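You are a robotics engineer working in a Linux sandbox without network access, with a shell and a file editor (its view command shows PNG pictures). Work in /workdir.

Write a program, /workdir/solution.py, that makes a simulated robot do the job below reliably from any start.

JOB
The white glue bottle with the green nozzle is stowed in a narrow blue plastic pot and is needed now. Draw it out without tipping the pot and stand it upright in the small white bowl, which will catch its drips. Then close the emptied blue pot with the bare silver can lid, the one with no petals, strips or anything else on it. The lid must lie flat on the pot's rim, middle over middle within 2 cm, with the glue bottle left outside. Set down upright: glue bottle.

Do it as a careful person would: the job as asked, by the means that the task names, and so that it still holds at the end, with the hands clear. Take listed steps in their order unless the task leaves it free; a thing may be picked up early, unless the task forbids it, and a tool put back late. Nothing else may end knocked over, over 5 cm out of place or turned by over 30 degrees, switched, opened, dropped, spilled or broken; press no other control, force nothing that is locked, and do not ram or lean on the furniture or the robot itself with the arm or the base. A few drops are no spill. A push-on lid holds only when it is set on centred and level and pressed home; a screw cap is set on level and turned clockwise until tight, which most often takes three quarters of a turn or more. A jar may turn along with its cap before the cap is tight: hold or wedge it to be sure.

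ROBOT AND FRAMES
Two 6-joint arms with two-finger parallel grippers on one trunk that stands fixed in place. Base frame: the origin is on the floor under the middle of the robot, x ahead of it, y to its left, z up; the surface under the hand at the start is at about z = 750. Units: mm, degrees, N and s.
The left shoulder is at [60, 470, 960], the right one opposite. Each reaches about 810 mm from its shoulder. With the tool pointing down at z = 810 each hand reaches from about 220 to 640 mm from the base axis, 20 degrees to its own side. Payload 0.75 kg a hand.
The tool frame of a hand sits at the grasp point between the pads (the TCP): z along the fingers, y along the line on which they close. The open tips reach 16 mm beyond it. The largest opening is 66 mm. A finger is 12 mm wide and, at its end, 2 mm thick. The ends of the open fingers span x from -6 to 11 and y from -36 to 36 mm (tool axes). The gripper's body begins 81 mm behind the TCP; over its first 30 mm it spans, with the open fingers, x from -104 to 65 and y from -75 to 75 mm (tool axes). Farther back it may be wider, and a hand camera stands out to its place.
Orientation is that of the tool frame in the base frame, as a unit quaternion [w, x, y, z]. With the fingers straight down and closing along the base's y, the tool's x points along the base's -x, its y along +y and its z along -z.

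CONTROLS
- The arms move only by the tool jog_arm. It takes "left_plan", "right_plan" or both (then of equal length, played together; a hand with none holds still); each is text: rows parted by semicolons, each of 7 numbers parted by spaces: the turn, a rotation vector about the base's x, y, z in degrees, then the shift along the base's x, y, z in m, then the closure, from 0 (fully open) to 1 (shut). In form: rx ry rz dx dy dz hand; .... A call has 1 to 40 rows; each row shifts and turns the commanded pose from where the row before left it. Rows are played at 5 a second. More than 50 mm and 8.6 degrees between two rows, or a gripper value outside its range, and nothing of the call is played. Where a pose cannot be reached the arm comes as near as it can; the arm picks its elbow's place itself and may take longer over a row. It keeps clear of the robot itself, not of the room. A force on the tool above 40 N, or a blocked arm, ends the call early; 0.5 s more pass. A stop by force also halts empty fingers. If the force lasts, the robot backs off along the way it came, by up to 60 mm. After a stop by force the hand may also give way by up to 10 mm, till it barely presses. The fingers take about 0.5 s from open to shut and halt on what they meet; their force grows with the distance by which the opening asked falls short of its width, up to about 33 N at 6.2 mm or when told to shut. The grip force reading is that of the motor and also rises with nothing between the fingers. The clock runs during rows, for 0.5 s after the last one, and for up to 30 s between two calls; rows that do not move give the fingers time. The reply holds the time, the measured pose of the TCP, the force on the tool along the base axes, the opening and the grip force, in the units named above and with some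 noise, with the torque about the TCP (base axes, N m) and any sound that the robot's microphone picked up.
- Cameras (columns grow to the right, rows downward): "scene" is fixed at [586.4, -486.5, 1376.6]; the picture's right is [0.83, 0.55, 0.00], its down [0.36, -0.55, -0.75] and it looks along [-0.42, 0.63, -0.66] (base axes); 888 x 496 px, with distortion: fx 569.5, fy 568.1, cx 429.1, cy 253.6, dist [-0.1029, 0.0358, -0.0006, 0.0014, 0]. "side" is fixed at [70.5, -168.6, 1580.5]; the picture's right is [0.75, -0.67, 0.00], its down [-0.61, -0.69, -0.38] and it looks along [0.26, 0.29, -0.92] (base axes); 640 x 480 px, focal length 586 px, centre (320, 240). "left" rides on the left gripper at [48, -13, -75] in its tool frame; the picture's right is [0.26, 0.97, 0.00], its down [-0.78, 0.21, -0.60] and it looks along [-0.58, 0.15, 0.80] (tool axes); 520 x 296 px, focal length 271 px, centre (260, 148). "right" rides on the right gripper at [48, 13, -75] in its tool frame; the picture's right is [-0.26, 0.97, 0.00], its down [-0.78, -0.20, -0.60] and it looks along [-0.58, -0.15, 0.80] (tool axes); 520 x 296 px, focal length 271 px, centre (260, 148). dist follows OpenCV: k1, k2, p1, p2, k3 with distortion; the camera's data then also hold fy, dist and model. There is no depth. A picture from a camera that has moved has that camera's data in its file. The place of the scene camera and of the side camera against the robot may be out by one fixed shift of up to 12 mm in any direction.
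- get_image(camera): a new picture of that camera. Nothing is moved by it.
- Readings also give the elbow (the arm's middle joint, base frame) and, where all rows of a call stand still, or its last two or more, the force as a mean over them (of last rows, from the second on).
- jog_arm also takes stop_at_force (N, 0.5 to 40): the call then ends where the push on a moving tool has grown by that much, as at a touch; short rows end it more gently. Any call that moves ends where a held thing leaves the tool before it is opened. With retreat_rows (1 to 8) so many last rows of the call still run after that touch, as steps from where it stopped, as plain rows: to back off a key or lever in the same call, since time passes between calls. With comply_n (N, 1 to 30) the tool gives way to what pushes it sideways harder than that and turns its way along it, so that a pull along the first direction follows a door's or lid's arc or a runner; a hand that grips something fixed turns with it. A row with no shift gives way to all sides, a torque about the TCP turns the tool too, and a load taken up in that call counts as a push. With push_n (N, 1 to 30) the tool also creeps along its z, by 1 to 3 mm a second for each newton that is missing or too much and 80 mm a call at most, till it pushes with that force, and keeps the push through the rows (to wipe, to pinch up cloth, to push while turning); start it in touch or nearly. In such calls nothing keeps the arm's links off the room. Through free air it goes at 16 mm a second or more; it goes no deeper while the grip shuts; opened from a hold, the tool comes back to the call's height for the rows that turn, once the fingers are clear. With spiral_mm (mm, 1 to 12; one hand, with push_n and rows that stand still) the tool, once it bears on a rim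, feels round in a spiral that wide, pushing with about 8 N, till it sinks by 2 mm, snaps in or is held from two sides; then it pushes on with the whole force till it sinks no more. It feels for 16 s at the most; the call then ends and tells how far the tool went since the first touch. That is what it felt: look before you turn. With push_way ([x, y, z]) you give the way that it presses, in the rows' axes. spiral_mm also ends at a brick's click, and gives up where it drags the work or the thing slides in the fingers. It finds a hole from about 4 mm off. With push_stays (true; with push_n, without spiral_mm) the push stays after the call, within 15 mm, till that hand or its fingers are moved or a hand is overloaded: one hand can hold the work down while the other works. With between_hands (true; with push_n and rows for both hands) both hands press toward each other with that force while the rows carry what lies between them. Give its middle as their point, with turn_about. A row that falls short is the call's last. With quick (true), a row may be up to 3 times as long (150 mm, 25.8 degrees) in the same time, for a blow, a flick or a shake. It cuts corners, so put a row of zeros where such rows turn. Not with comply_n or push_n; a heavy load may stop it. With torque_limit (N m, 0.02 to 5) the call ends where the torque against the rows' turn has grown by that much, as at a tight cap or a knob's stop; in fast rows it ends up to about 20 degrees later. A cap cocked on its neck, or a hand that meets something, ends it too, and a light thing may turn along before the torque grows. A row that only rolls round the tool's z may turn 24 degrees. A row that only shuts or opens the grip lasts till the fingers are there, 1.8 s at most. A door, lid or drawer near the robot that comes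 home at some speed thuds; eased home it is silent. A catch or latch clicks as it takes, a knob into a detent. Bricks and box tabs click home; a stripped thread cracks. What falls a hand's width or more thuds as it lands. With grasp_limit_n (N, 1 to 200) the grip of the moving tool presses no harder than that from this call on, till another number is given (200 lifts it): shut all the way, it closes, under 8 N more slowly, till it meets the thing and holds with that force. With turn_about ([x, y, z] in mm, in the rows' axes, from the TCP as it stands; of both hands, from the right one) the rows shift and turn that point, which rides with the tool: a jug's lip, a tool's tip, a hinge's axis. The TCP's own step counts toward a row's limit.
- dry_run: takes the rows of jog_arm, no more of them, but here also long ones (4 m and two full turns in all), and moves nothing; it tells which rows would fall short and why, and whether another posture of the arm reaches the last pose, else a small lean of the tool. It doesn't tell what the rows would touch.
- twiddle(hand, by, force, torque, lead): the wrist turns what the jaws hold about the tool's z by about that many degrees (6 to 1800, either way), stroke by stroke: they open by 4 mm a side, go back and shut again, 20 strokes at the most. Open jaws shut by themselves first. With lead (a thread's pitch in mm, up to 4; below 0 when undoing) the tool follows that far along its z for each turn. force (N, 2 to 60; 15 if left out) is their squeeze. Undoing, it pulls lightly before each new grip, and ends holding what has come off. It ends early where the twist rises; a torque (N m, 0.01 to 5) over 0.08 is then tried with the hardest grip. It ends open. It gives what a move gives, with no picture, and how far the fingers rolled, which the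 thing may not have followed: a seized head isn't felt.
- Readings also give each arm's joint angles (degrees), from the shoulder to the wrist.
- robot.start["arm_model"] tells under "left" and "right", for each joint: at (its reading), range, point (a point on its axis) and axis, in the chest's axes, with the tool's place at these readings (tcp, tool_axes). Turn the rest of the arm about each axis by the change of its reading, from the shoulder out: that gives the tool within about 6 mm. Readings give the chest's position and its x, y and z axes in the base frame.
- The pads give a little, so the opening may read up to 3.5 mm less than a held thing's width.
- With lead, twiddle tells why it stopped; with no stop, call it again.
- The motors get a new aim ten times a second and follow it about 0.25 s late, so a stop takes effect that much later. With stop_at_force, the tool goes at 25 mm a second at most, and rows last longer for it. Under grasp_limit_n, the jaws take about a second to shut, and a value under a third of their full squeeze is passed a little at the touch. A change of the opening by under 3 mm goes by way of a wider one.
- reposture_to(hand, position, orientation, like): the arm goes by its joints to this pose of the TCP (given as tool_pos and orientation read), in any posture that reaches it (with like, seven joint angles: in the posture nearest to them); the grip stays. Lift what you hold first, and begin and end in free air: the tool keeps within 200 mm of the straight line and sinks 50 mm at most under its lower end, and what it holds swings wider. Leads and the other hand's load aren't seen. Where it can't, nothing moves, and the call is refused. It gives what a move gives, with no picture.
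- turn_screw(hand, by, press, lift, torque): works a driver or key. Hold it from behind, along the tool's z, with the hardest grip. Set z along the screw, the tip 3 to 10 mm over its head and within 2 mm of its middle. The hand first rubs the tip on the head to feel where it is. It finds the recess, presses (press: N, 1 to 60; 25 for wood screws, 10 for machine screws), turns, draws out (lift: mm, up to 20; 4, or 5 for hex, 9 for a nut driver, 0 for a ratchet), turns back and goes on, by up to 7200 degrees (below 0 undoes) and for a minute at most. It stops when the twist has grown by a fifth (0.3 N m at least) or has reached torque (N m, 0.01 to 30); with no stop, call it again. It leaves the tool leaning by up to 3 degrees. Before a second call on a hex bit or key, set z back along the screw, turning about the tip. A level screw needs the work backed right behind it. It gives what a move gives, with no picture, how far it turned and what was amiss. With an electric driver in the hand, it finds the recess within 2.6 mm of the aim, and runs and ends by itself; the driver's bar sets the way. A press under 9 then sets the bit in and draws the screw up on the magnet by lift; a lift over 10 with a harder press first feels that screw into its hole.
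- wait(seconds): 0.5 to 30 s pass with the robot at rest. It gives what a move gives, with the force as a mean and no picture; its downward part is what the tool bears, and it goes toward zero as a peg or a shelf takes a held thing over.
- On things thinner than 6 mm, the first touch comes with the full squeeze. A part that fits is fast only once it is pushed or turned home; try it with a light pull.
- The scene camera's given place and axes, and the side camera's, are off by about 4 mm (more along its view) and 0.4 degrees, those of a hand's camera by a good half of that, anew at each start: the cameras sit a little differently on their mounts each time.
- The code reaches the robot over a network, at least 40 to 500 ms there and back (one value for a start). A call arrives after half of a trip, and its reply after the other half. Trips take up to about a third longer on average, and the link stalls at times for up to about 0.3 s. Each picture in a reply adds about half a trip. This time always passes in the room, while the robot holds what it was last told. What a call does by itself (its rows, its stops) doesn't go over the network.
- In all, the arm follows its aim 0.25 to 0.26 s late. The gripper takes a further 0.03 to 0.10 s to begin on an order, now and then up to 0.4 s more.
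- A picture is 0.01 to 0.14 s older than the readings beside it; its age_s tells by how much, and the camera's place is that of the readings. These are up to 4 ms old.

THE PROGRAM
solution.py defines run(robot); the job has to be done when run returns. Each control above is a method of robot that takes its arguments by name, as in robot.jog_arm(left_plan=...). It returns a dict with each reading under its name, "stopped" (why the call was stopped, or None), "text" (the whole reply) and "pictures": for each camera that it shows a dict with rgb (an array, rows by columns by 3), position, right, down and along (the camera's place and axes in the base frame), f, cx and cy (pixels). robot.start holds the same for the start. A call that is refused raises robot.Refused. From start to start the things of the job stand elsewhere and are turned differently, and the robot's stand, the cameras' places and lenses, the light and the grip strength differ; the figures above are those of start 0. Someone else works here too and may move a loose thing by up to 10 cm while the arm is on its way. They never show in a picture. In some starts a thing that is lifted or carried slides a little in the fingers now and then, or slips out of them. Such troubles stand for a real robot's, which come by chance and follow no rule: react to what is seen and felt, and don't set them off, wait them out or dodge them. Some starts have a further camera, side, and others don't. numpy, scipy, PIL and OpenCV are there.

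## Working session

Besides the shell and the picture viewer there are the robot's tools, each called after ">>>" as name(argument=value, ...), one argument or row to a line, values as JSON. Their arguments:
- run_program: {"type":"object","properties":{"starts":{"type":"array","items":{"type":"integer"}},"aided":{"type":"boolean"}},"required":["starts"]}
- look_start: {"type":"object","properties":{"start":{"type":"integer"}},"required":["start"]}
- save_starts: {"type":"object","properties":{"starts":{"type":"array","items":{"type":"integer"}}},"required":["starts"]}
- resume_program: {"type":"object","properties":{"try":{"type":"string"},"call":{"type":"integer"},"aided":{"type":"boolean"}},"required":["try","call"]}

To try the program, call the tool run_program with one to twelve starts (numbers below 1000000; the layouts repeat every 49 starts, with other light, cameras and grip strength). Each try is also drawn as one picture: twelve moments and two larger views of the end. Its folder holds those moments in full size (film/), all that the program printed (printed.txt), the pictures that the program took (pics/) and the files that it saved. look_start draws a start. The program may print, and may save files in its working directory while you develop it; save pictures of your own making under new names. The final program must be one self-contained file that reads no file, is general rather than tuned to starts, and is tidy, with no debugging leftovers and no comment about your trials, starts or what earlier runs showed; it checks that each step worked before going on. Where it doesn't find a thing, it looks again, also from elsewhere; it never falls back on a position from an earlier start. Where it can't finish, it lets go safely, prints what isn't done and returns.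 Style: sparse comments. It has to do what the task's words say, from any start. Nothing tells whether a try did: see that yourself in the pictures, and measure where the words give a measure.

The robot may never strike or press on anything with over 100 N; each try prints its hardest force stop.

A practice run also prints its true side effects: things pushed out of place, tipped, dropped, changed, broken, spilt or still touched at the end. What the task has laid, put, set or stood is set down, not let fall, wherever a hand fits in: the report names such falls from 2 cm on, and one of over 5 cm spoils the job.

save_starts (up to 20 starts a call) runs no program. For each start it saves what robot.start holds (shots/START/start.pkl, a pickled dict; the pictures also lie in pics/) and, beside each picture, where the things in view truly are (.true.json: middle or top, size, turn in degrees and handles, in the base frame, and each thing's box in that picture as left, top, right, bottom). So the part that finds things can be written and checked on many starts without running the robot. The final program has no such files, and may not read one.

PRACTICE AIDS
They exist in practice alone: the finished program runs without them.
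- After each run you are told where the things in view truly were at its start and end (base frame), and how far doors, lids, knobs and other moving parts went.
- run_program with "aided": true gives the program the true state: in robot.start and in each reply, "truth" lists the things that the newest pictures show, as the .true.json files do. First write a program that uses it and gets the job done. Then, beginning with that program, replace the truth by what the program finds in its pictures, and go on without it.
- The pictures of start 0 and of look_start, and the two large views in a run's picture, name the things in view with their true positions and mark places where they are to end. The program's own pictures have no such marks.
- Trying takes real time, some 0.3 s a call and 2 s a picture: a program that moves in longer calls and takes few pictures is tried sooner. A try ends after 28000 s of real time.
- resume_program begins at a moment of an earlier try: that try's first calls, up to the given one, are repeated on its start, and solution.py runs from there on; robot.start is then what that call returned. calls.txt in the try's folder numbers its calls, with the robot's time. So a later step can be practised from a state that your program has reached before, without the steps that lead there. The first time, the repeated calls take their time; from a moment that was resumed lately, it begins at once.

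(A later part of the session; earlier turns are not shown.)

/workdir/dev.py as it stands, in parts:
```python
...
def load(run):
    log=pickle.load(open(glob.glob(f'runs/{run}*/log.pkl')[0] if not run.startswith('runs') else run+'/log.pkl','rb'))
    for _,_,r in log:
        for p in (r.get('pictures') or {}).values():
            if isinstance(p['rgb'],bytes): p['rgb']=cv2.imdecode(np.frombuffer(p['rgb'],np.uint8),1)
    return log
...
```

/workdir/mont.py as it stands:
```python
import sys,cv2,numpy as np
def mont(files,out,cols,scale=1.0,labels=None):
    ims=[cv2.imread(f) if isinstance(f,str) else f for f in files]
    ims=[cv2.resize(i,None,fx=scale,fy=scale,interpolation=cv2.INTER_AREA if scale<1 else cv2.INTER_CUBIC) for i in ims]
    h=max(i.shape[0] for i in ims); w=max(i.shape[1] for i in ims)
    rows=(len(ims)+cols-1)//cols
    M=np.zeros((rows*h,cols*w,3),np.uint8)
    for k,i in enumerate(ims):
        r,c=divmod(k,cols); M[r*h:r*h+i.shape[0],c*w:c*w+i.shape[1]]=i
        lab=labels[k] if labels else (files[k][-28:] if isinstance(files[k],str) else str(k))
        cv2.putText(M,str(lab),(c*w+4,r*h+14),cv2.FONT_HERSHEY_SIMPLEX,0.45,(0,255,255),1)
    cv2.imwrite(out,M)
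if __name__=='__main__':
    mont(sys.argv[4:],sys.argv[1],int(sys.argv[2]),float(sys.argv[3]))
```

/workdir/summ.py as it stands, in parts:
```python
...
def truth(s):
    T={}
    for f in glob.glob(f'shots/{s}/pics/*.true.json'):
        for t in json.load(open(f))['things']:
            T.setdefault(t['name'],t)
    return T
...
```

View /workdir/v/a.png

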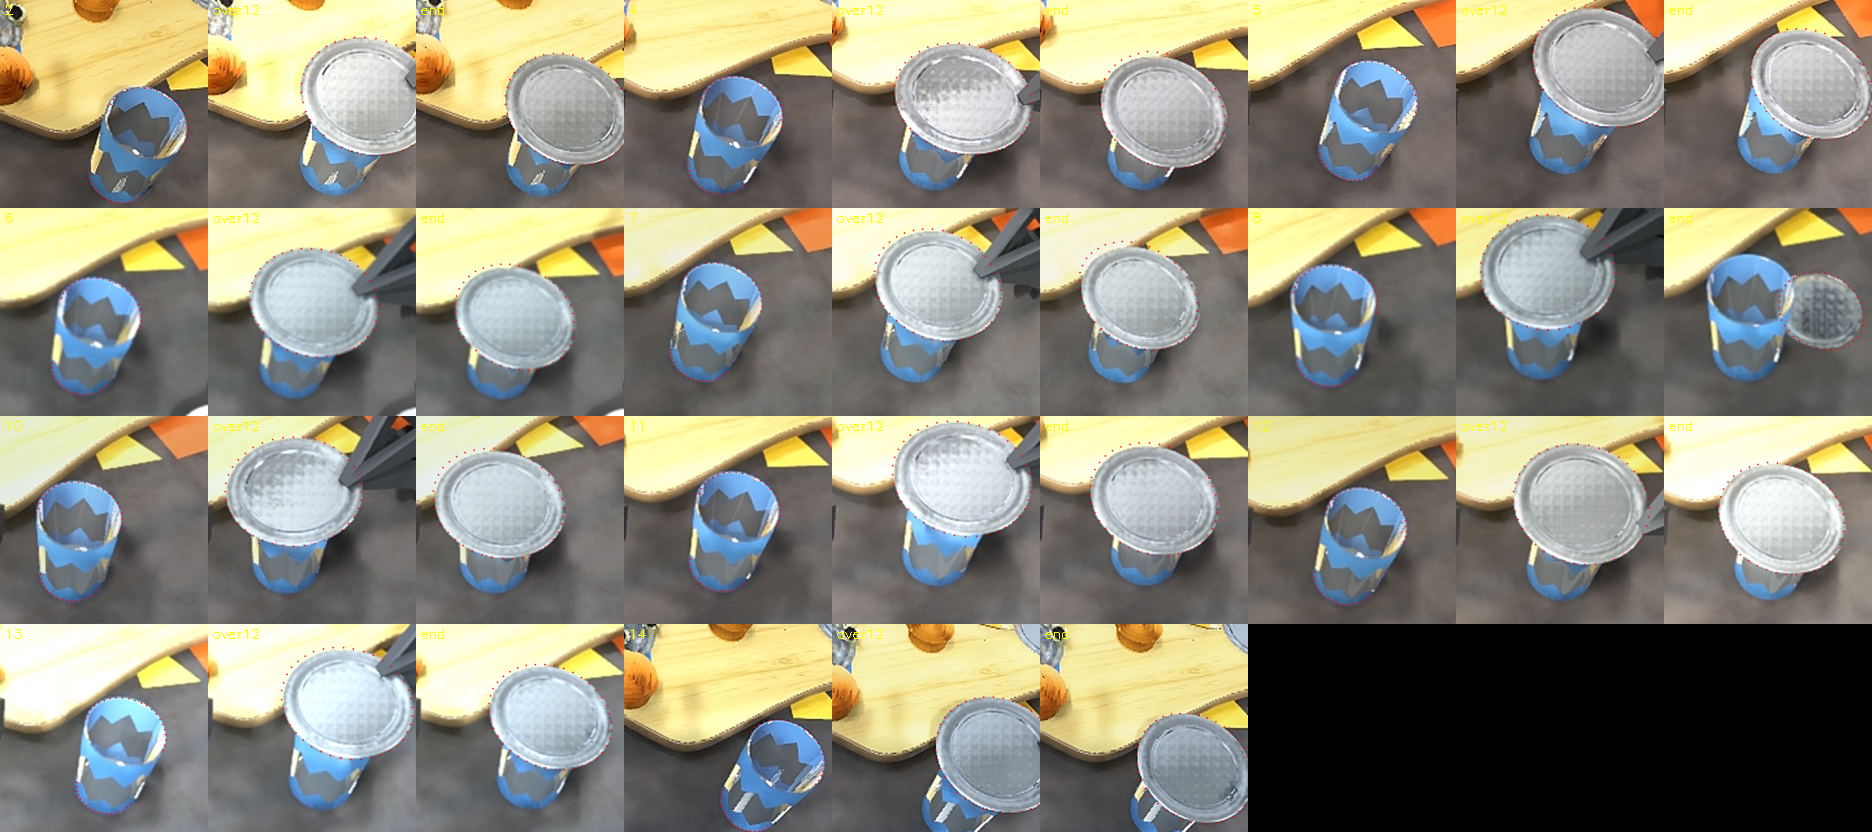

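```bash
cd /workdir; ls; ls src runs; cat src/arm.py
```

```text
dev.py
kin.py
lib.py
mont.py
pics
pnp.py
runs
shots
solution.py
src
start0
summ.py
t_band.py
t_pot.py
t_prof.py
t_survey.py
t_track.py
v
runs:
004_start0
005_start1
006_start0
006_start3
007_start3
008_start0
009_start10
009_start11
009_start12
009_start13
009_start14
009_start2
009_start4
009_start5
009_start6
009_start7
009_start8
009_start9
010_start2
010_start8

src:
arm.py
job0.py
job1.py
rec.py
see.py
t1.py
from collections import namedtuple

import cv2
import numpy as np
from scipy import ndimage
from scipy.linalg import block_diag
from scipy.spatial.transform import Rotation

UP = np.array([0.0, 0.0, 1.0])
JOINTS = [0, 1, 3, 4, 5, 6]
FRICTION = np.array([[-0.18] * 6, [0.18] * 6])
SAG = np.array([[0, 4.9, 2.0, 0, 0, 0], [0, 0.6, 0, 0, 0, 0]])


class Trouble(Exception):
    pass


def turn(vector):
    return Rotation.from_rotvec(vector, degrees=True).as_matrix()


def turn_of(matrix):
    return Rotation.from_matrix(matrix).as_rotvec(degrees=True)


def unit(vector):
    return vector / np.linalg.norm(vector, axis=-1, keepdims=True)


def heading(azimuth):
    return np.array([np.cos(np.radians(azimuth)), np.sin(np.radians(azimuth)), 0.0])


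def tool_axes(azimuth, pitch, roll):
    """Fingers along an azimuth, pitched down; at roll 180 the camera is on top."""
    return turn(azimuth * UP) @ turn([0, 90 + pitch, 0]) @ turn(roll * UP)


class Arm:
    """One arm, steered by its readings, with the joints' friction band fed forward."""

    def __init__(self, robot, hand):
        self.robot, self.hand = robot, hand
        self.side = 1 if hand == "left" else -1
        model = robot.start["arm_model"][hand]
        chest = np.array(robot.start["chest position"])
        self.zero = np.array(model["at"])[JOINTS]
        self.limits = np.array(model["range"])[JOINTS]
        self.points = np.array(model["point"])[JOINTS] + chest
        self.axes = unit(np.array(model["axis"])[JOINTS])
        self.home = np.array(model["tcp"]) + chest, turn(turn_of(np.array(model["tool_axes"]).T))
        self.learnt = np.zeros((2, 6))
        self.skew, self.skew_doubt = np.zeros(3), 3.0
        self.closure = 0.0
        self.read(robot.start)
        self.aim = self.pos, self.rot

    def read(self, reply):
        self.pos = np.array(reply[self.hand + "_tool_pos"], float)
        self.rot = Rotation.from_quat(np.roll(reply[self.hand + "_orientation"], -1)).as_matrix()
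        self.width = reply[self.hand + "_width"]
        self.angles = np.array(reply[self.hand + "_joint angles"], float)[JOINTS]

    @property
    def true_axes(self):
        return self.rot @ turn(self.skew)

    def chain(self, angles):
        rot, shift, points, axes = np.eye(3), np.zeros(3), [], []
        for point, axis, joint in zip(self.points, self.axes, turn(self.axes * (angles - self.zero)[:, None])):
            points.append(rot @ point + shift)
            axes.append(rot @ axis)
            shift = shift + rot @ (point - joint @ point)
            rot = rot @ joint
        return rot @ self.home[0] + shift, rot @ self.home[1], np.array(points), np.array(axes)

    def solve(self, pos, rot, angles):
        """Joint angles for a pose, and whether they reach it clear of the limits."""
        for _ in range(30):
            here, now, points, axes = self.chain(angles)
            miss = np.r_[pos - here, 200 * np.radians(turn_of(rot @ now.T))]
            if np.linalg.norm(miss) < 0.05:
                break
            jacobian = np.r_[np.cross(axes, here - points).T, 200 * axes.T]
            step = np.degrees(jacobian.T @ np.linalg.solve(jacobian @ jacobian.T + 25 * np.eye(6), miss))
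            angles = angles + step * min(1, 25 / np.abs(step).max())
        room = np.minimum(angles - self.limits[:, 0], self.limits[:, 1] - angles)
        return angles, bool(np.linalg.norm(miss) < 1 and room.min() > 3)

    def play(self, aims):
        """Lead the hand through these poses; False if it was stopped on the way."""
        rows = []
        for pos, rot in aims:
            swing, shift = turn_of(rot @ self.aim[1].T), pos - self.aim[0]
            parts = int(max(np.linalg.norm(swing) / 8, np.linalg.norm(shift) / 45)) + 1
            rows += [" ".join("%.6f" % value for value in [*swing / parts, *shift / parts / 1000, self.closure])] * parts
            self.aim = pos, rot
        for first in range(0, len(rows), 40):
            reply = self.robot.jog_arm(**{self.hand + "_plan": ";".join(rows[first:first + 40])})
            self.read(reply)
            if reply["stopped"]:
                self.aim = self.pos, self.rot
                return False
        return True

    def band(self, angles):
        """How far each joint's aim must lead it, going down and going up; it grows with the load's lever."""
        tcp, _, points, axes = self.chain(angles)
        lever = np.cross(axes, (tcp + points[4]) / 2 - points)[:, 2] / 1000
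        return FRICTION + SAG * lever + self.learnt

    def travel(self, pos, rot, speed=25, learn=True):
        """One straight pass to a pose, at so many mm a row."""
        swing = turn_of(rot @ self.rot.T)
        count = int(min(36, max(np.linalg.norm(pos - self.pos) / speed, np.linalg.norm(swing) / 5) + 2))
        path = [self.solve(self.pos, self.rot, self.angles)[0]]
        for part in np.arange(1, count + 1) / count:
            path.append(self.solve(self.pos + part * (pos - self.pos), turn(part * swing) @ self.rot, path[-1])[0])
        lead = self.solve(*self.aim, path[0])[0] - path[0]
        held, way, aims = path[0], np.zeros(6), []
        for row in range(1, count + 1):
            ahead = path[min(row + 1, count)]
            moved = np.abs(ahead - held) > 0.06
            way, held = np.where(moved, np.sign(ahead - held), way), np.where(moved, ahead, held)
            band = self.band(path[row])
            before, lead = lead, np.where(way == 0, band.mean(0), np.where(way > 0, band[1], band[0]))
            if row == 1:
                aims = [path[0] + before + part * (lead - before) for part in (0.5, 0.85)]
            aims.append(path[row] + lead)
        arrived = self.play([self.chain(angles)[:2] for angles in aims])
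        if learn and arrived:
            short = path[-1] - self.solve(self.pos, self.rot, self.angles)[0]
            self.learnt = np.clip(self.learnt + 0.3 * np.clip(short, -0.6, 0.6) * [way < 0, way > 0], -1, 1)
        return arrived

    def go(self, point, axes, speed=25, within=3.0, tip=np.zeros(3)):
        """Bring a point of the tool to a place, with the tool truly along these axes."""
        pos, rot = point - axes @ tip, axes @ turn(-self.skew)
        for _ in range(3):
            if not self.travel(pos, rot, speed):
                raise Trouble("the %s hand was stopped on its way" % self.hand)
            if np.linalg.norm(self.pos - pos) < within:
                return
        if np.linalg.norm(self.pos - pos) > within + 12:
            raise Trouble("the %s hand can't get where it should" % self.hand)

    def lower(self, depth):
        """Sink in small steps till the hand lags behind, which means it bears on something."""
        start, rot = self.pos, self.rot
        for step in np.arange(2.5, depth + 2.5, 2.5):
            if not self.travel(start - step * UP, rot, learn=False) or self.pos[2] - (start[2] - step) > 3:
                return True
        return False

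    def swing_to(self, pos, rot, angles):
        self.read(self.robot.reposture_to(hand=self.hand, position=[float(v) for v in pos],
                  orientation=np.roll(Rotation.from_matrix(rot).as_quat(), 1).tolist(),
                  like=np.insert(angles, 2, 0).tolist()))
        self.aim = np.array(pos, float), rot

    def grip(self, *closures):
        for self.closure in closures:
            self.play([self.aim] * 2)
```

```bash
cd /workdir; cat src/see.py; cat src/rec.py
```

```text
TABLE = 750.0
RAYS = np.array([heading(angle)[:2] for angle in np.arange(0, 360, 9)])

# An outline is the hull of circles (radius, height above the thing's place), seen as a step in one colour layer.
# A tint is what a layer should read on circles of the thing's surface; without it the score falls to its floor.
Outline = namedtuple("Outline", "circles layer step margin")
Tint = namedtuple("Tint", "circles layer none full floor")
Thing = namedtuple("Thing", "name height outlines tints")
BOTTLE = Thing("glue bottle", 865.0,
               [Outline([(8.6, 9), (2.5, 34)], "green", 0.25, 2.2), Outline([(14, 8), (14, -8)], "cream", 0.15, 2.0)],
               [Tint([(3, 15)], "green", 0.1, 0.3, 0)])
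BOWL = Thing("white bowl", 787.0, [Outline([(49.5, 0), (36, -28)], "pale", 0.3, 4.0)],
             [Tint([(45, 0)], "pale", 0.25, 0.45, 0)])
LID = Thing("bare can lid", 836.0, [Outline([(47.5, 0)], "pale", 0.12, 3.5)],
            [Tint([(12, 0), (27, 0), (40, 0)], "plain", 0.6, 0.8, 0), Tint([(38.5, 0)], "groove", 0.03, 0.1, 0.55)])
POT = Thing("blue pot", 842.0, [Outline([(31.5, 0), (30, -91)], "blue", 0.3, 3.0)],
            [Tint([(30, -7), (28, -84)], "blue", 0.05, 0.3, 0)])


class View:
    """One picture, split into colour layers, with its camera."""

    def __init__(self, picture):
        self.origin = np.array(picture["position"], float)
        self.axes = turn(turn_of(np.array([picture[axis] for axis in ("right", "down", "along")])))
        self.focal = np.array([picture["f"], picture.get("fy") or picture["f"]])
        self.middle = np.array([picture["cx"], picture["cy"]]) - 0.5
        self.dist = list(picture.get("dist", [0.0] * 5))
        rgb = cv2.GaussianBlur(picture["rgb"].astype(np.float32), (0, 0), 0.7) / 255
        lit = rgb[(rgb.min(2) > 0.12) & (rgb.max(2) < 0.9)]
        cast = np.median(lit / lit[:, 1:2], axis=0) if len(lit) else np.ones(3, np.float32)
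        rgb = np.minimum(rgb / cast, 1 / cast.max())
        low, high = rgb.min(2), rgb.max(2)
        red, green, blue = np.log(rgb + 0.03).transpose(2, 0, 1)
        self.layers = {
            "green": green - np.maximum(red, blue),
            "cream": (red + green) / 2 - 0.7 * blue - 0.8 * np.maximum(green - red - 0.1, 0),
            "blue": np.clip(blue - red, 0, 0.9),
            "plain": (low + 0.05) / (high + 0.05),
            "pale": cv2.morphologyEx(np.maximum(low - 0.7 * (high - low), 0.1), cv2.MORPH_CLOSE, np.ones((5, 5))),
            "groove": cv2.dilate(cv2.morphologyEx(low, cv2.MORPH_BLACKHAT, np.ones((7, 7))) / (low + 0.05), np.ones((3, 3))),
        }
        self.share = 1.0

    def hide(self, polygons):
        """Leave out parts of the picture; things are then scored by the share of them that can show."""
        hidden = np.zeros(self.layers["pale"].shape, np.uint8)
        for polygon in polygons:
            cv2.fillPoly(hidden, [np.round(polygon).astype(np.int32)], 1)
        self.layers = {name: np.where(hidden, np.nan, layer) for name, layer in self.layers.items()}
        self.share = 0.35

    def local(self, places, axes):
        return (places - self.origin) @ self.axes.T, axes @ self.axes.T

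    def pixels(self, flat):
        k1, k2, p1, p2, k3 = self.dist
        x, y = flat[..., :1], flat[..., 1:]
        square = np.minimum(x * x + y * y, 1.5)
        bent = flat * (1 + square * (k1 + square * (k2 + square * k3)) + 2 * (p1 * y + p2 * x)) + square * [p2, p1]
        return bent * self.focal + self.middle

    def sample(self, layer, pixels):
        """A layer's values at these pixels; nan outside the picture."""
        return ndimage.map_coordinates(self.layers[layer], np.nan_to_num(pixels.T[::-1], nan=-9), order=1, cval=np.nan).T

    def hull(self, centres, axes, circles, normals=None):
        """Pixels and outward normals round the hull of some circles, for poses in the camera's frame."""
        square = lambda vector: vector[..., :, None] * vector[..., None, :]
        best = None
        for radius, height in circles:
            dual = radius ** 2 * (np.eye(3) - square(axes)) - square(centres + height * axes)
            dual = dual / dual[..., 2:, 2:]
            shape = square(dual[..., :2, 2]) - dual[..., :2, :2]
            if normals is None:
                size = np.trace(shape, axis1=-2, axis2=-1) + np.sqrt(np.abs(np.linalg.det(shape)))
                normals = unit(size[..., None, None] * RAYS - RAYS @ shape)
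            reach = normals @ shape
            points = dual[..., None, :2, 2] + reach / np.sqrt(np.abs((reach * normals).sum(-1, keepdims=True)) + 1e-12)
            best = points if best is None else np.where(((points - best) * normals).sum(-1, keepdims=True) > 0, points, best)
        return self.pixels(best), normals

    def score(self, thing, centres, axes):
        """How well the picture shows the thing at each of these poses, from 0 to 1."""
        mean = lambda values: np.nansum(values, 1) / np.maximum(np.isfinite(values).sum(1), self.share * values.shape[1])
        axes = np.broadcast_to(axes, centres.shape)
        across = unit(np.cross(axes, [0.6, 0.8, 0.05]))
        ring = RAYS[::4] @ np.stack([across, np.cross(axes, across)], 1)
        scores = (centres[:, 2] > 60).astype(float)
        for tint in thing.tints:
            spots = np.hstack([(centres + height * axes)[:, None] + radius * ring for radius, height in tint.circles])
            values = self.sample(tint.layer, self.pixels(spots[..., :2] / np.maximum(spots[..., 2:], 1)))
            shown = np.clip((values - tint.none) / (tint.full - tint.none), 0, 1)
            scores *= tint.floor + (1 - tint.floor) * np.nansum(shown, 1) / np.maximum(np.isfinite(shown).sum(1), 2)
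        keep = scores > 0.25
        edges = 0.0
        for outline in thing.outlines:
            points, normals = self.hull(centres[keep], axes[keep], outline.circles)
            margin = normals * np.maximum(outline.margin * self.focal[0] / centres[keep, 2], 1.5)[:, None, None]
            step = self.sample(outline.layer, points - margin) - self.sample(outline.layer, points + margin)
            edges = edges + mean(np.tanh(step / outline.step)) / len(thing.outlines)
        scores[keep] *= np.maximum(edges, 0)
        return np.where(keep, scores, 0)

    def edges(self, outline, centre, axis, reach):
        """The strongest step near each point of an outline: pixels, normals and weights."""
        points, normals = self.hull(centre, axis, outline.circles)
        reach = max(reach * outline.margin * self.focal[0] / centre[2], 2.5)
        offsets = np.arange(-reach - 2, reach + 2.1, 0.25)
        profile = self.sample(outline.layer, points[:, None] + offsets[:, None] * normals[:, None])
        steps = np.nan_to_num(profile[:, :-16] - profile[:, 16:]).clip(0) / outline.step
        offsets = offsets[8:-8]
        peak = (steps * np.exp(-0.5 * (offsets / reach) ** 2)).argmax(1)
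        strength = steps[np.arange(len(steps)), peak]
        crest = (steps - 0.7 * strength[:, None]).clip(0) * (np.abs(offsets - offsets[peak, None]) < 2.5) + 1e-9
        return points + normals * (crest @ offsets / crest.sum(1))[:, None], normals, np.tanh(strength) ** 2


STEP = 4.0
AREA = np.stack(np.meshgrid(np.arange(170, 660, STEP), np.arange(-380, 420, STEP), indexing="ij"), -1)


def survey(thing, views, doubts):
    """Evidence for the thing over the table, pooled from views whose aim is in doubt by so many mm."""
    places = np.dstack([AREA, np.full(AREA.shape[:2], thing.height)]).reshape(-1, 3)
    total = np.zeros(AREA.shape[:2])
    for view, doubt in zip(views, doubts):
        scores = view.score(thing, *view.local(places, UP)).reshape(total.shape) ** 2
        fall = -0.1 * (np.arange(-3 * doubt, 3 * doubt + 1, STEP) / doubt) ** 2
        for axis in (fall[:, None], fall[None]):
            scores = ndimage.grey_dilation(scores, structure=axis, mode="constant")
        total += scores
    return total


class Track:
    """A thing's place and lean as one hand sees it, together with that hand's true turn against its readings."""

    def __init__(self, arm, thing, place, spread, lean=0.3):
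        self.arm, self.thing = arm, thing
        self.state = np.r_[place, 0.0, 0.0, arm.skew]
        self.cover = np.diag(np.r_[np.broadcast_to(spread, 3), lean, lean, np.full(3, arm.skew_doubt)] ** 2)
        self.seen_from = arm.pos
        self.score = 0.0

    @property
    def place(self):
        return self.state[:3]

    @property
    def axis(self):
        return turn([*self.state[3:5], 0])[:, 2]

    def local(self, view, states):
        undo = turn(-states[..., 5:] @ self.arm.rot.T)
        axes = turn(states[..., 3:6] * [1, 1, 0])[..., 2]
        carry = lambda vectors: np.einsum("...ij,...j->...i", undo, vectors)
        return view.local(self.arm.pos + carry(states[..., :3] - self.arm.pos), carry(axes))

    def refine(self, view, state, cover):
        """Fit the outlines to the edges near them. Blur and shading may widen or shift each by part of a pixel."""
        outlines = self.thing.outlines
        prior = block_diag(np.linalg.inv(cover), np.eye(3 * len(outlines)) / 0.7 ** 2)
        mean = np.r_[self.state, np.zeros(3 * len(outlines))]
        guess = np.r_[state, mean[8:]]
        for reach in (2.0, 1.5, 1.0, 0.7):
            found = [view.edges(outline, *self.local(view, guess[:8]), reach) for outline in outlines]
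            bias = block_diag(*[np.c_[np.ones(len(normals)), normals] for _, normals, _ in found])
            for _ in range(3):
                poses = self.local(view, guess[:8] + 0.05 * np.eye(9, 8, -1))
                miss = np.hstack([((view.hull(*poses, outline.circles, normals)[0] - points) * normals).sum(-1)
                                  for outline, (points, normals, _) in zip(outlines, found)])
                slope = np.c_[(miss[1:] - miss[0]).T / 0.05, bias]
                miss = miss[0] + bias @ guess[8:]
                weighed = slope.T * np.hstack([edge[2] for edge in found]) / (1 + (miss / reach / 1.5) ** 2) ** 2
                sure = weighed @ slope + prior
                guess = guess - np.linalg.solve(sure, weighed @ miss + prior @ (guess - mean))
        return guess[:8], np.linalg.inv(sure)[:8, :8]

    def search(self, view, cover):
        """The best fit among poses drawn round the present estimate: score, state and covariance."""
        root = np.linalg.cholesky(cover)
        draws = np.random.default_rng(0).normal(size=(8000, 8)) * np.linspace(0.3, 1.8, 8000)[:, None]
        states = self.state + draws @ root.T
        rate = lambda states: view.score(self.thing, *self.local(view, states))
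        odd = lambda states: 0.004 * (np.linalg.solve(root, (states - self.state).T) ** 2).sum(0)
        fits = [self.refine(view, states[best], cover) for best in np.argsort(odd(states) - rate(states))[:6]]
        states = np.array([fit[0] for fit in fits])
        scores = rate(states)
        best = np.argmax(scores - odd(states))
        return scores[best], *fits[best]

    def update(self, view, enough=0.45):
        """Take in a picture; False if the thing doesn't show about where it should be."""
        way = np.linalg.norm(self.arm.pos - self.seen_from)
        drift = lambda shift, skew: self.cover + np.diag(np.r_[np.full(3, shift), 0, 0, np.full(3, skew)] ** 2)
        score, state, cover = self.search(view, drift(0.6 + 0.015 * way, 0.2 + 0.003 * way))
        if score < 0.85:
            wider = self.search(view, drift(10.0, min(self.arm.skew_doubt, 2.0)))
            if wider[0] > score + 0.1:
                score, state, cover = wider
        self.score = score
        note("  see", self.arm.hand, self.thing.name, "%.2f" % score, state, "way %.0f" % way)  #D
        self.arm.robot.log[-1][2].setdefault("fits", []).append((self.thing.name, state, score))  #D
        if score < enough:
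            return False
        self.state, self.cover, self.seen_from = state, cover, self.arm.pos
        self.arm.skew, self.arm.skew_doubt = state[5:], 0.5 + np.sqrt(np.diag(cover)[5:].mean())
        return True


import pickle as _pickle
_run = run
_notes = open('notes.txt', 'w')
def note(*a): print(*a, file=_notes, flush=True)
class _Rec:
    def __init__(s, robot):
        s._r = robot; s.start = robot.start; s.Refused = robot.Refused; s.log = [('start', {}, robot.start)]; s.last = {}; s.truth = {}; s.notes = {}
        s._note(robot.start)
    def _note(s, r):
        for t in r.get('truth') or []:
            if t['name'] in ('glue bottle', 'plastic pot', 'bowl', 'bare can lid', 'bead jar', 'glue bottle collar'):
                s.truth[t['name']] = t
                key = (tuple(t['centre']), t['tilt'])
                old = s.last.get(t['name'])
                if t['name'] != 'glue bottle collar' and (old is None or np.abs(np.array(old[0]) - key[0]).max() > 1 or abs(old[1] - key[1]) > 1):
                    note('      TRUE', len(s.log) - 1, t['name'], t['centre'], 'tilt', t['tilt'], 'yaw', t['yaw']); s.last[t['name']] = key
    def __getattr__(s, name):
        f = getattr(s._r, name)
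        def call(**k):
            r = f(**k); s.log.append((name, k, r)); s._note(r)
            if 'sound' in r['text'] or 'heard' in r['text']: note('      SOUND', len(s.log) - 1, [l for l in r['text'].split('\n') if 'sound' in l or 'heard' in l])
            if r.get('stopped'): note('      STOP', len(s.log) - 1, r['stopped'])
            return r
        return call
def run(robot):
    np.set_printoptions(precision=1, suppress=True, linewidth=200)
    rec = _Rec(robot)
    try: _run(rec)
    finally:
        for _, _, r in rec.log:
            for p in (r.get('pictures') or {}).values():
                if 'rgb' in p and not isinstance(p['rgb'], bytes): p['rgb'] = cv2.imencode('.png', p['rgb'])[1].tobytes()
        _pickle.dump(rec.log, open('log.pkl', 'wb'))
```

```bash
cd /workdir; cat src/job1.py; cat dev.py lib.py summ.py
```

```text
def run(robot):
    L, R = Arm(robot, 'left'), Arm(robot, 'right')
    def pic(tag, *cams):
        for c in cams: robot.get_image(camera=c)['tag'] = tag
    T = lambda n: np.array(robot.truth[n]['centre'], float)
    def az0(a, p): return np.degrees(np.arctan2(p[1] - a.points[1][1], p[0] - 60))
    R.go(np.array([330., -380, 1050]), tool_axes(20, 90, 0), 40, 20)
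    p = np.array([400., 60, 1040]); rot = tool_axes(-35, 55, 180)
    L.swing_to(p, rot, L.solve(p, rot, np.array([46, 30, 60, -14, 53, -150.]))[0])
    pic('survey', 'scene', 'left')
    PAD = np.array([2.5, 0, 8])
    for attempt in range(3):
        c = T('glue bottle collar')
        if robot.truth['glue bottle']['tilt'] > 25: print('TIPPED'); return
        rot = tool_axes(az0(L, c) + 15, 55, 180)
        for h in (110, 50, 0):
            c = T('glue bottle collar')
            L.go(c + h * UP - rot @ PAD, rot, 12); pic('bottle%d' % h, 'left')
        L.grip(0.4, 1); L.grip(1, 3); w = L.width
        ok = L.go(c + 112 * UP - rot @ PAD, rot, 4); print('width', w, L.width); pic('lifted', 'left')
        if ok and L.width > 20: break
        L.grip(0, 2); L.go(c + 112 * UP - rot @ PAD, rot, 15); pic('lost', 'left', 'scene')
    b = T('bowl'); az = az0(L, b) + 15; rot = tool_axes(az, 55, 180); b[2] = 868
    L.go(b + 112 * UP - rot @ PAD + 90 * heading(az + 90) - 60 * heading(az), rot, 18, 8); pic('bowlside', 'left')
    for h in (112, 50, 15):
        b = T('bowl'); b[2] = 868
        L.go(b + h * UP - rot @ PAD, rot, 18); pic('bowl%d' % h, 'left')
    print('width', L.width)
    p = L.pos.copy()
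    for k in range(1, 12):
        L.travel(p - 3 * k * UP, rot, learn=False)
        if L.pos[2] - (p[2] - 3 * k) > 4: break
    L.grip(0.5, 2); L.grip(0, 2)
    L.go(L.pos + 110 * UP - 20 * rot[:, 2], rot, 15, 10); pic('stood', 'left')
    def watch():
        pot = T('plastic pot'); pot[2] = 842; az = az0(L, pot)
        rot = tool_axes(az + 8, 30, 180)
        L.go(pot - 175 * heading(az) + 215 * UP - rot @ np.array([48, -13, -75]), rot, 30, 8)
    watch(); pic('watch', 'left', 'scene')
    lid = T('bare can lid'); az = 75; rot = tool_axes(az, 8, 90); d = heading(az); left = heading(az + 90)
    g = lid - 47 * d + 12 * UP
    p = g - 70 * d + 70 * left + 90 * UP
    R.swing_to(p, rot, R.solve(p, rot, np.array([10, 33, 125, -80, -79, 100.]))[0])
    for k, (back, side, up) in enumerate([(70, 70, 90), (50, 50, 45), (40, 40, 15), (0, 0, 0)]):
        g = T('bare can lid') - 47 * d + 12 * UP
        if k == 3: R.go(g - 30 * d, rot, 10)
        R.go(g - back * d + side * left + up * UP, rot, 12); pic('lid%d' % k, 'right')
    R.grip(0.5, 1); R.grip(0.8, 2); R.grip(1, 3); w = R.width; pic('pinch', 'right')
    R.go(g + 45 * UP, rot, 5); print('width', w, R.width); pic('lidup', 'right', 'scene')
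    az = 90; rot = tool_axes(az, 5, 90); d = heading(az); left = heading(az + 90)
    for back, h in ((70, 45), (0, 30), (0, 12)):
        pot = T('plastic pot'); pot[2] = 843; g = pot - 50 * d + 12 * UP
        R.go(g + h * UP - back * d, rot, 12); pic('over%d' % h, 'left')
    pic('over', 'right')
    p = R.pos.copy()
    for k in range(1, 12):
        R.travel(p - 3 * k * UP, rot, learn=False)
        if R.pos[2] - (p[2] - 3 * k) > 3: break
    pic('down', 'left')
    R.grip(0.8, 2); R.grip(0.5, 2)
    R.go(R.pos - 50 * d, rot, 10, 5); R.go(R.pos + 80 * UP, rot, 20, 20); pic('end', 'left', 'scene')
import pickle, glob, json, cv2, numpy as np
from mont import mont
np.set_printoptions(precision=1,suppress=True,linewidth=200)
def load(run):
    log=pickle.load(open(glob.glob(f'runs/{run}*/log.pkl')[0] if not run.startswith('runs') else run+'/log.pkl','rb'))
    for _,_,r in log:
        for p in (r.get('pictures') or {}).values():
            if isinstance(p['rgb'],bytes): p['rgb']=cv2.imdecode(np.frombuffer(p['rgb'],np.uint8),1)
    return log
def shots(log):
    """(index, camera, picture, last readings, truth)"""
    rd=log[0][2];T={}
    for i,(n,k,r) in enumerate(log):
        if 'left_tool_pos' in r: rd=r
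        for t in r.get('truth') or []: T[t['name']]=t
        if n=='get_image': yield i,k['camera'],r['pictures'][k['camera']],rd,dict(T)
def bgr(p): return np.ascontiguousarray(p['rgb'][...,::-1])
def tagged(runs,tags,cam=None):
    """(start label, index, tag, camera, picture, readings, truth) for pictures with these tags"""
    for run in runs:
        log=load(run)
        for i,c,p,rd,T in shots(log):
            t=log[i][2].get('tag')
            if t in tags and cam in (None,c): yield run.split('start')[-1],i,t,c,p,rd,T
R9=[f'runs/009_start{s}' for s in (2,4,5,6,7,8,9,10,11,12,13,14)]
import os
from dev import *
exec(''.join(x for f in ('arm','see') for x in open(f'src/{f}.py') if '#D' not in x))
NAMES={'glue bottle':'glue bottle collar','white bowl':'bowl','bare can lid':'bare can lid','blue pot':'plastic pot'}
class FakeArm:
    def __init__(s,hand): s.hand=hand; s.skew=np.zeros(3); s.skew_doubt=3.0
    def read(s,r):
        s.pos=np.array(r[s.hand+'_tool_pos'],float); s.rot=Rotation.from_quat(np.roll(r[s.hand+'_orientation'],-1)).as_matrix()
def overlay(p,v,tr,state=None,col=(0,0,255),k=2):
    im=cv2.resize(bgr(p),None,fx=k,fy=k,interpolation=cv2.INTER_CUBIC)
    c,a=tr.local(v,tr.state if state is None else state)
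    for o in tr.thing.outlines:
        for q in v.hull(c,a,o.circles)[0]:
            if np.isfinite(q).all() and np.abs(q).max()<2000: cv2.circle(im,tuple(np.round((q+.5)*k-.5).astype(int)),1,col,-1)
    return im
import json,glob,pickle,sys,numpy as np
def truth(s):
    T={}
    for f in glob.glob(f'shots/{s}/pics/*.true.json'):
        for t in json.load(open(f))['things']:
            T.setdefault(t['name'],t)
    return T
if __name__=='__main__':
  for s in sorted(int(x.split('/')[1]) for x in glob.glob('shots/*')):
    T=truth(s); d=pickle.load(open(f'shots/{s}/start.pkl','rb'))
    print(s, list(d['pictures'].keys()), 'L',d['left_tool_pos'],'R',d['right_tool_pos'], 'cam',d['pictures']['scene']['position'], d['chest position'])
    for n in ['glue bottle','plastic pot','bowl','bare can lid','bead jar']:
        t=T.get(n)
        if t: print('    ',n,t['centre'],t['size'],t['yaw'],t['foot_top_z'])
        else: print('    ',n,None)
```

View /workdir/start0/pics/000_scene.png

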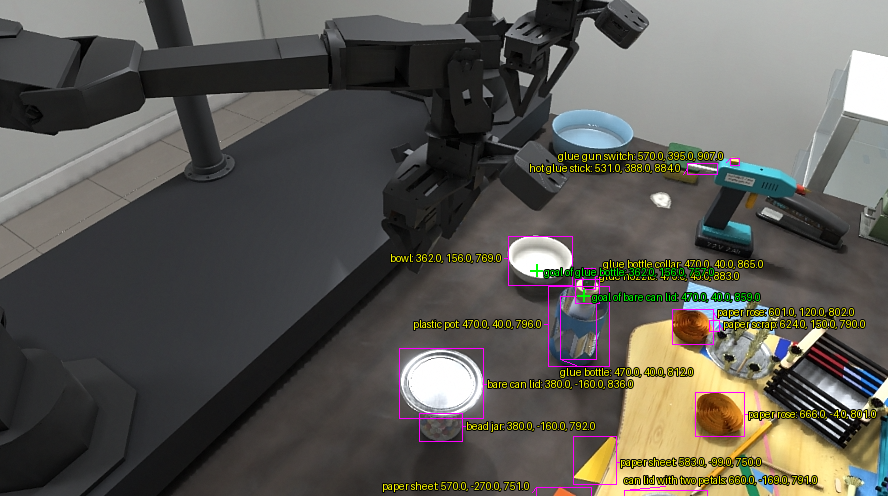

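```bash
cd /workdir; python -c "
from summ import *
T=truth(0)
for n,t in T.items(): print(n,{k:v for k,v in t.items() if k not in('name','box')})
for s in range(49):
    T=truth(s); f=lambda n:[round(x) for x in T[n]['centre'][:2]] if n in T else None
    d=pickle.load(open(f'shots/{s}/start.pkl','rb'))
    print(s,'pot',f('plastic pot'),'bowl',f('bowl'),'lid',f('bare can lid'),'byaw',T['glue bottle']['yaw'],'S' if 'side' in d['pictures'] else '')
"; cat t_survey.py
```

```text
glue bottle {'centre': [470.0, 40.0, 812.0], 'size': [54.0, 28.0, 116.0], 'yaw': -90.0, 'tilt': 0, 'foot_top_z': [754.0, 870.0]}
bead bowl {'top': [362.0, 156.0, 757.0], 'size': [47.0, 47.0], 'yaw': 138.0}
bare can lid {'centre': [380.0, -160.0, 836.0], 'size': [95.0, 95.0, 2.0], 'yaw': -90.0, 'tilt': 0, 'foot_top_z': [835.0, 837.0]}
plastic pot {'centre': [470.0, 40.0, 796.0], 'size': [63.0, 63.0, 92.0], 'yaw': -90.0, 'tilt': 0, 'foot_top_z': [750.0, 842.0]}
bead jar {'centre': [380.0, -160.0, 792.0], 'size': [54.0, 54.0, 85.0], 'yaw': -90.0, 'tilt': 0, 'foot_top_z': [750.0, 835.0]}
glue nozzle {'centre': [470.0, 40.0, 883.0], 'handles': [[470.0, 40.0, 882.0]], 'moves': 'turns', 'axis': [0.0, 0.0, 1.0], 'pivot': [470.0, 40.0, 874.0], 'now': 180.0, 'shut_open': [0.0, 180.0]}
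glue bottle collar {'centre': [470.0, 40.0, 865.0], 'size': [28.0, 28.0, 17.0], 'yaw': -90.0, 'tilt': 0, 'foot_top_z': [856.0, 873.0]}
bowl {'centre': [362.0, 156.0, 769.0], 'size': [100.0, 98.0, 37.0], 'yaw': 138.0, 'tilt': 0, 'foot_top_z': [750.0, 787.0]}
paper sheet {'centre': [583.0, -99.0, 750.0], 'corners': [[616.0, -74.0, 750.0], [566.0, -62.0, 750.0], [548.0, -139.0, 750.0], [602.0, -120.0, 750.0]], 'top_z': 750.0}
hot glue stick {'centre': [531.0, 388.0, 884.0], 'moves': 'slides', 'axis': [0.98, 0.17, 0.0], 'now': 0.0, 'shut_open': [0.0, 44.0]}
paper rose {'centre': [601.0, 120.0, 802.0], 'size': [52.0, 52.0, 24.0], 'yaw': -90.0, 'tilt': 0, 'foot_top_z': [790.0, 814.0]}
glue gun switch {'centre': [570.0, 395.0, 907.0], 'moves': 'slides', 'axis': [0.98, 0.17, 0.0], 'now': 0.0, 'shut_open': [0.0, 12.0]}
can lid with two petals {'centre': [660.0, -169.0, 791.0], 'size': [93.0, 93.0, 2.0], 'yaw': -90.0, 'tilt': 0, 'foot_top_z': [790.0, 792.0]}
paper scrap {'centre': [624.0, 150.0, 790.0], 'corners': [[629.0, 136.0, 790.0], [633.0, 162.0, 790.0], [614.0, 157.0, 790.0], [629.0, 136.0, 790.0]], 'top_z': 790.0}
0 pot [470, 40] bowl [362, 156] lid [380, -160] byaw -90.0 S
1 pot [520, 40] bowl [268, 27] lid [430, -160] byaw -90.0 S
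2 pot [470, -10] bowl [247, 5] lid [380, -210] byaw -90.0 S
3 pot [520, -10] bowl [313, 139] lid [430, -210] byaw -90.0 S
4 pot [520, 90] bowl [303, 103] lid [430, -110] byaw -90.0 S
5 pot [470, 40] bowl [385, 208] lid [380, -160] byaw -90.0 S
6 pot [520, 40] bowl [377, -26] lid [430, -160] byaw -90.0 S
7 pot [470, -10] bowl [262, -92] lid [380, -210] byaw -90.0 S
8 pot [520, 40] bowl [385, 114] lid [430, -160] byaw -90.0 S
9 pot [470, -10] bowl [373, -48] lid [380, -210] byaw -90.0 S
10 pot [520, -10] bowl [318, -13] lid [430, -210] byaw -90.0 S
11 pot [520, 90] bowl [389, 177] lid [430, -110] byaw -90.0 S
12 pot [520, 40] bowl [271, -20] lid [430, -160] byaw -90.0 S
13 pot [470, 40] bowl [258, -10] lid [380, -160] byaw -90.0 S
14 pot [470, 40] bowl [333, 222] lid [380, -160] byaw -90.0 S
15 pot [470, 40] bowl [227, 196] lid [380, -160] byaw -90.0 S
16 pot [470, -10] bowl [273, -5] lid [380, -210] byaw -90.0 S
17 pot [470, -10] bowl [231, -90] lid [380, -210] byaw -90.0 S
18 pot [470, -10] bowl [267, 73] lid [380, -210] byaw -90.0 S
19 pot [470, 40] bowl [277, 207] lid [380, -160] byaw -90.0 S
20 pot [520, 40] bowl [400, 156] lid [430, -160] byaw -90.0 S
21 pot [470, 90] bowl [259, 144] lid [380, -110] byaw -90.0 S
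22 pot [520, -10] bowl [263, 75] lid [430, -210] byaw -90.0 S
23 pot [470, 90] bowl [246, 48] lid [380, -110] byaw -90.0 S
24 pot [470, 40] bowl [309, 101] lid [380, -160] byaw -90.0 S
25 pot [470, 40] bowl [241, 120] lid [380, -160] byaw -90.0 S
26 pot [470, 40] bowl [362, -11] lid [380, -160] byaw -90.0 S
27 pot [520, 40] bowl [287, -20] lid [430, -160] byaw -90.0 S
28 pot [470, 90] bowl [260, 25] lid [380, -110] byaw -90.0 S
29 pot [520, 90] bowl [388, 24] lid [430, -110] byaw -90.0 S
30 pot [470, -10] bowl [338, 125] lid [380, -210] byaw -90.0 S
31 pot [470, 40] bowl [269, 169] lid [380, -160] byaw -90.0 S
32 pot [470, 40] bowl [315, 40] lid [380, -160] byaw -90.0 S
33 pot [520, 90] bowl [287, 80] lid [430, -110] byaw -90.0 S
34 pot [470, -10] bowl [356, -78] lid [380, -210] byaw -90.0 S
35 pot [470, 40] bowl [360, -1] lid [380, -160] byaw -90.0 S
36 pot [470, 90] bowl [299, 163] lid [380, -110] byaw -90.0 S
37 pot [470, 40] bowl [312, 131] lid [380, -160] byaw -90.0 S
38 pot [470, 40] bowl [280, 193] lid [380, -160] byaw -90.0 S
39 pot [470, 90] bowl [303, 40] lid [380, -110] byaw -90.0 S
40 pot [470, 90] bowl [324, 267] lid [380, -110] byaw -90.0 S
41 pot [520, 40] bowl [405, -3] lid [430, -160] byaw -90.0 S
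42 pot [470, 40] bowl [331, 97] lid [380, -160] byaw -90.0 S
43 pot [520, 40] bowl [278, 75] lid [430, -160] byaw -90.0 S
44 pot [470, 40] bowl [326, 46] lid [380, -160] byaw -90.0 S
45 pot [470, 40] bowl [254, 87] lid [380, -160] byaw -90.0 S
46 pot [470, 40] bowl [262, 190] lid [380, -160] byaw -90.0 S
47 pot [470, 40] bowl [325, 179] lid [380, -160] byaw -90.0 S
48 pot [470, 40] bowl [344, 22] lid [380, -160] byaw -90.0 S
from lib import *
from summ import truth
import time
bad=[]
for s in range(49):
    d=pickle.load(open(f'shots/{s}/start.pkl','rb'));T=truth(s);line=f'{s:2d}'
    for cam in ('scene','side'):
        v=View(d['pictures'][cam])
        for th in (BOTTLE,BOWL,LID):
            t0=time.time();m=np.sqrt(survey(th,[v],[4]));c=np.array(T[NAMES[th.name]]['centre'][:2]) if NAMES[th.name] in T else np.array([0,0])
            near=np.linalg.norm(AREA-c,axis=2)
            a,b=m[near<28].max() if (near<28).any() else 0,m[near>45].max()
            line+=f' | {a:.2f} {b:.2f}{"*" if b>a*0.8 else " "}'
        line+='  |'
    print(line)
print(time.time()-t0)
```

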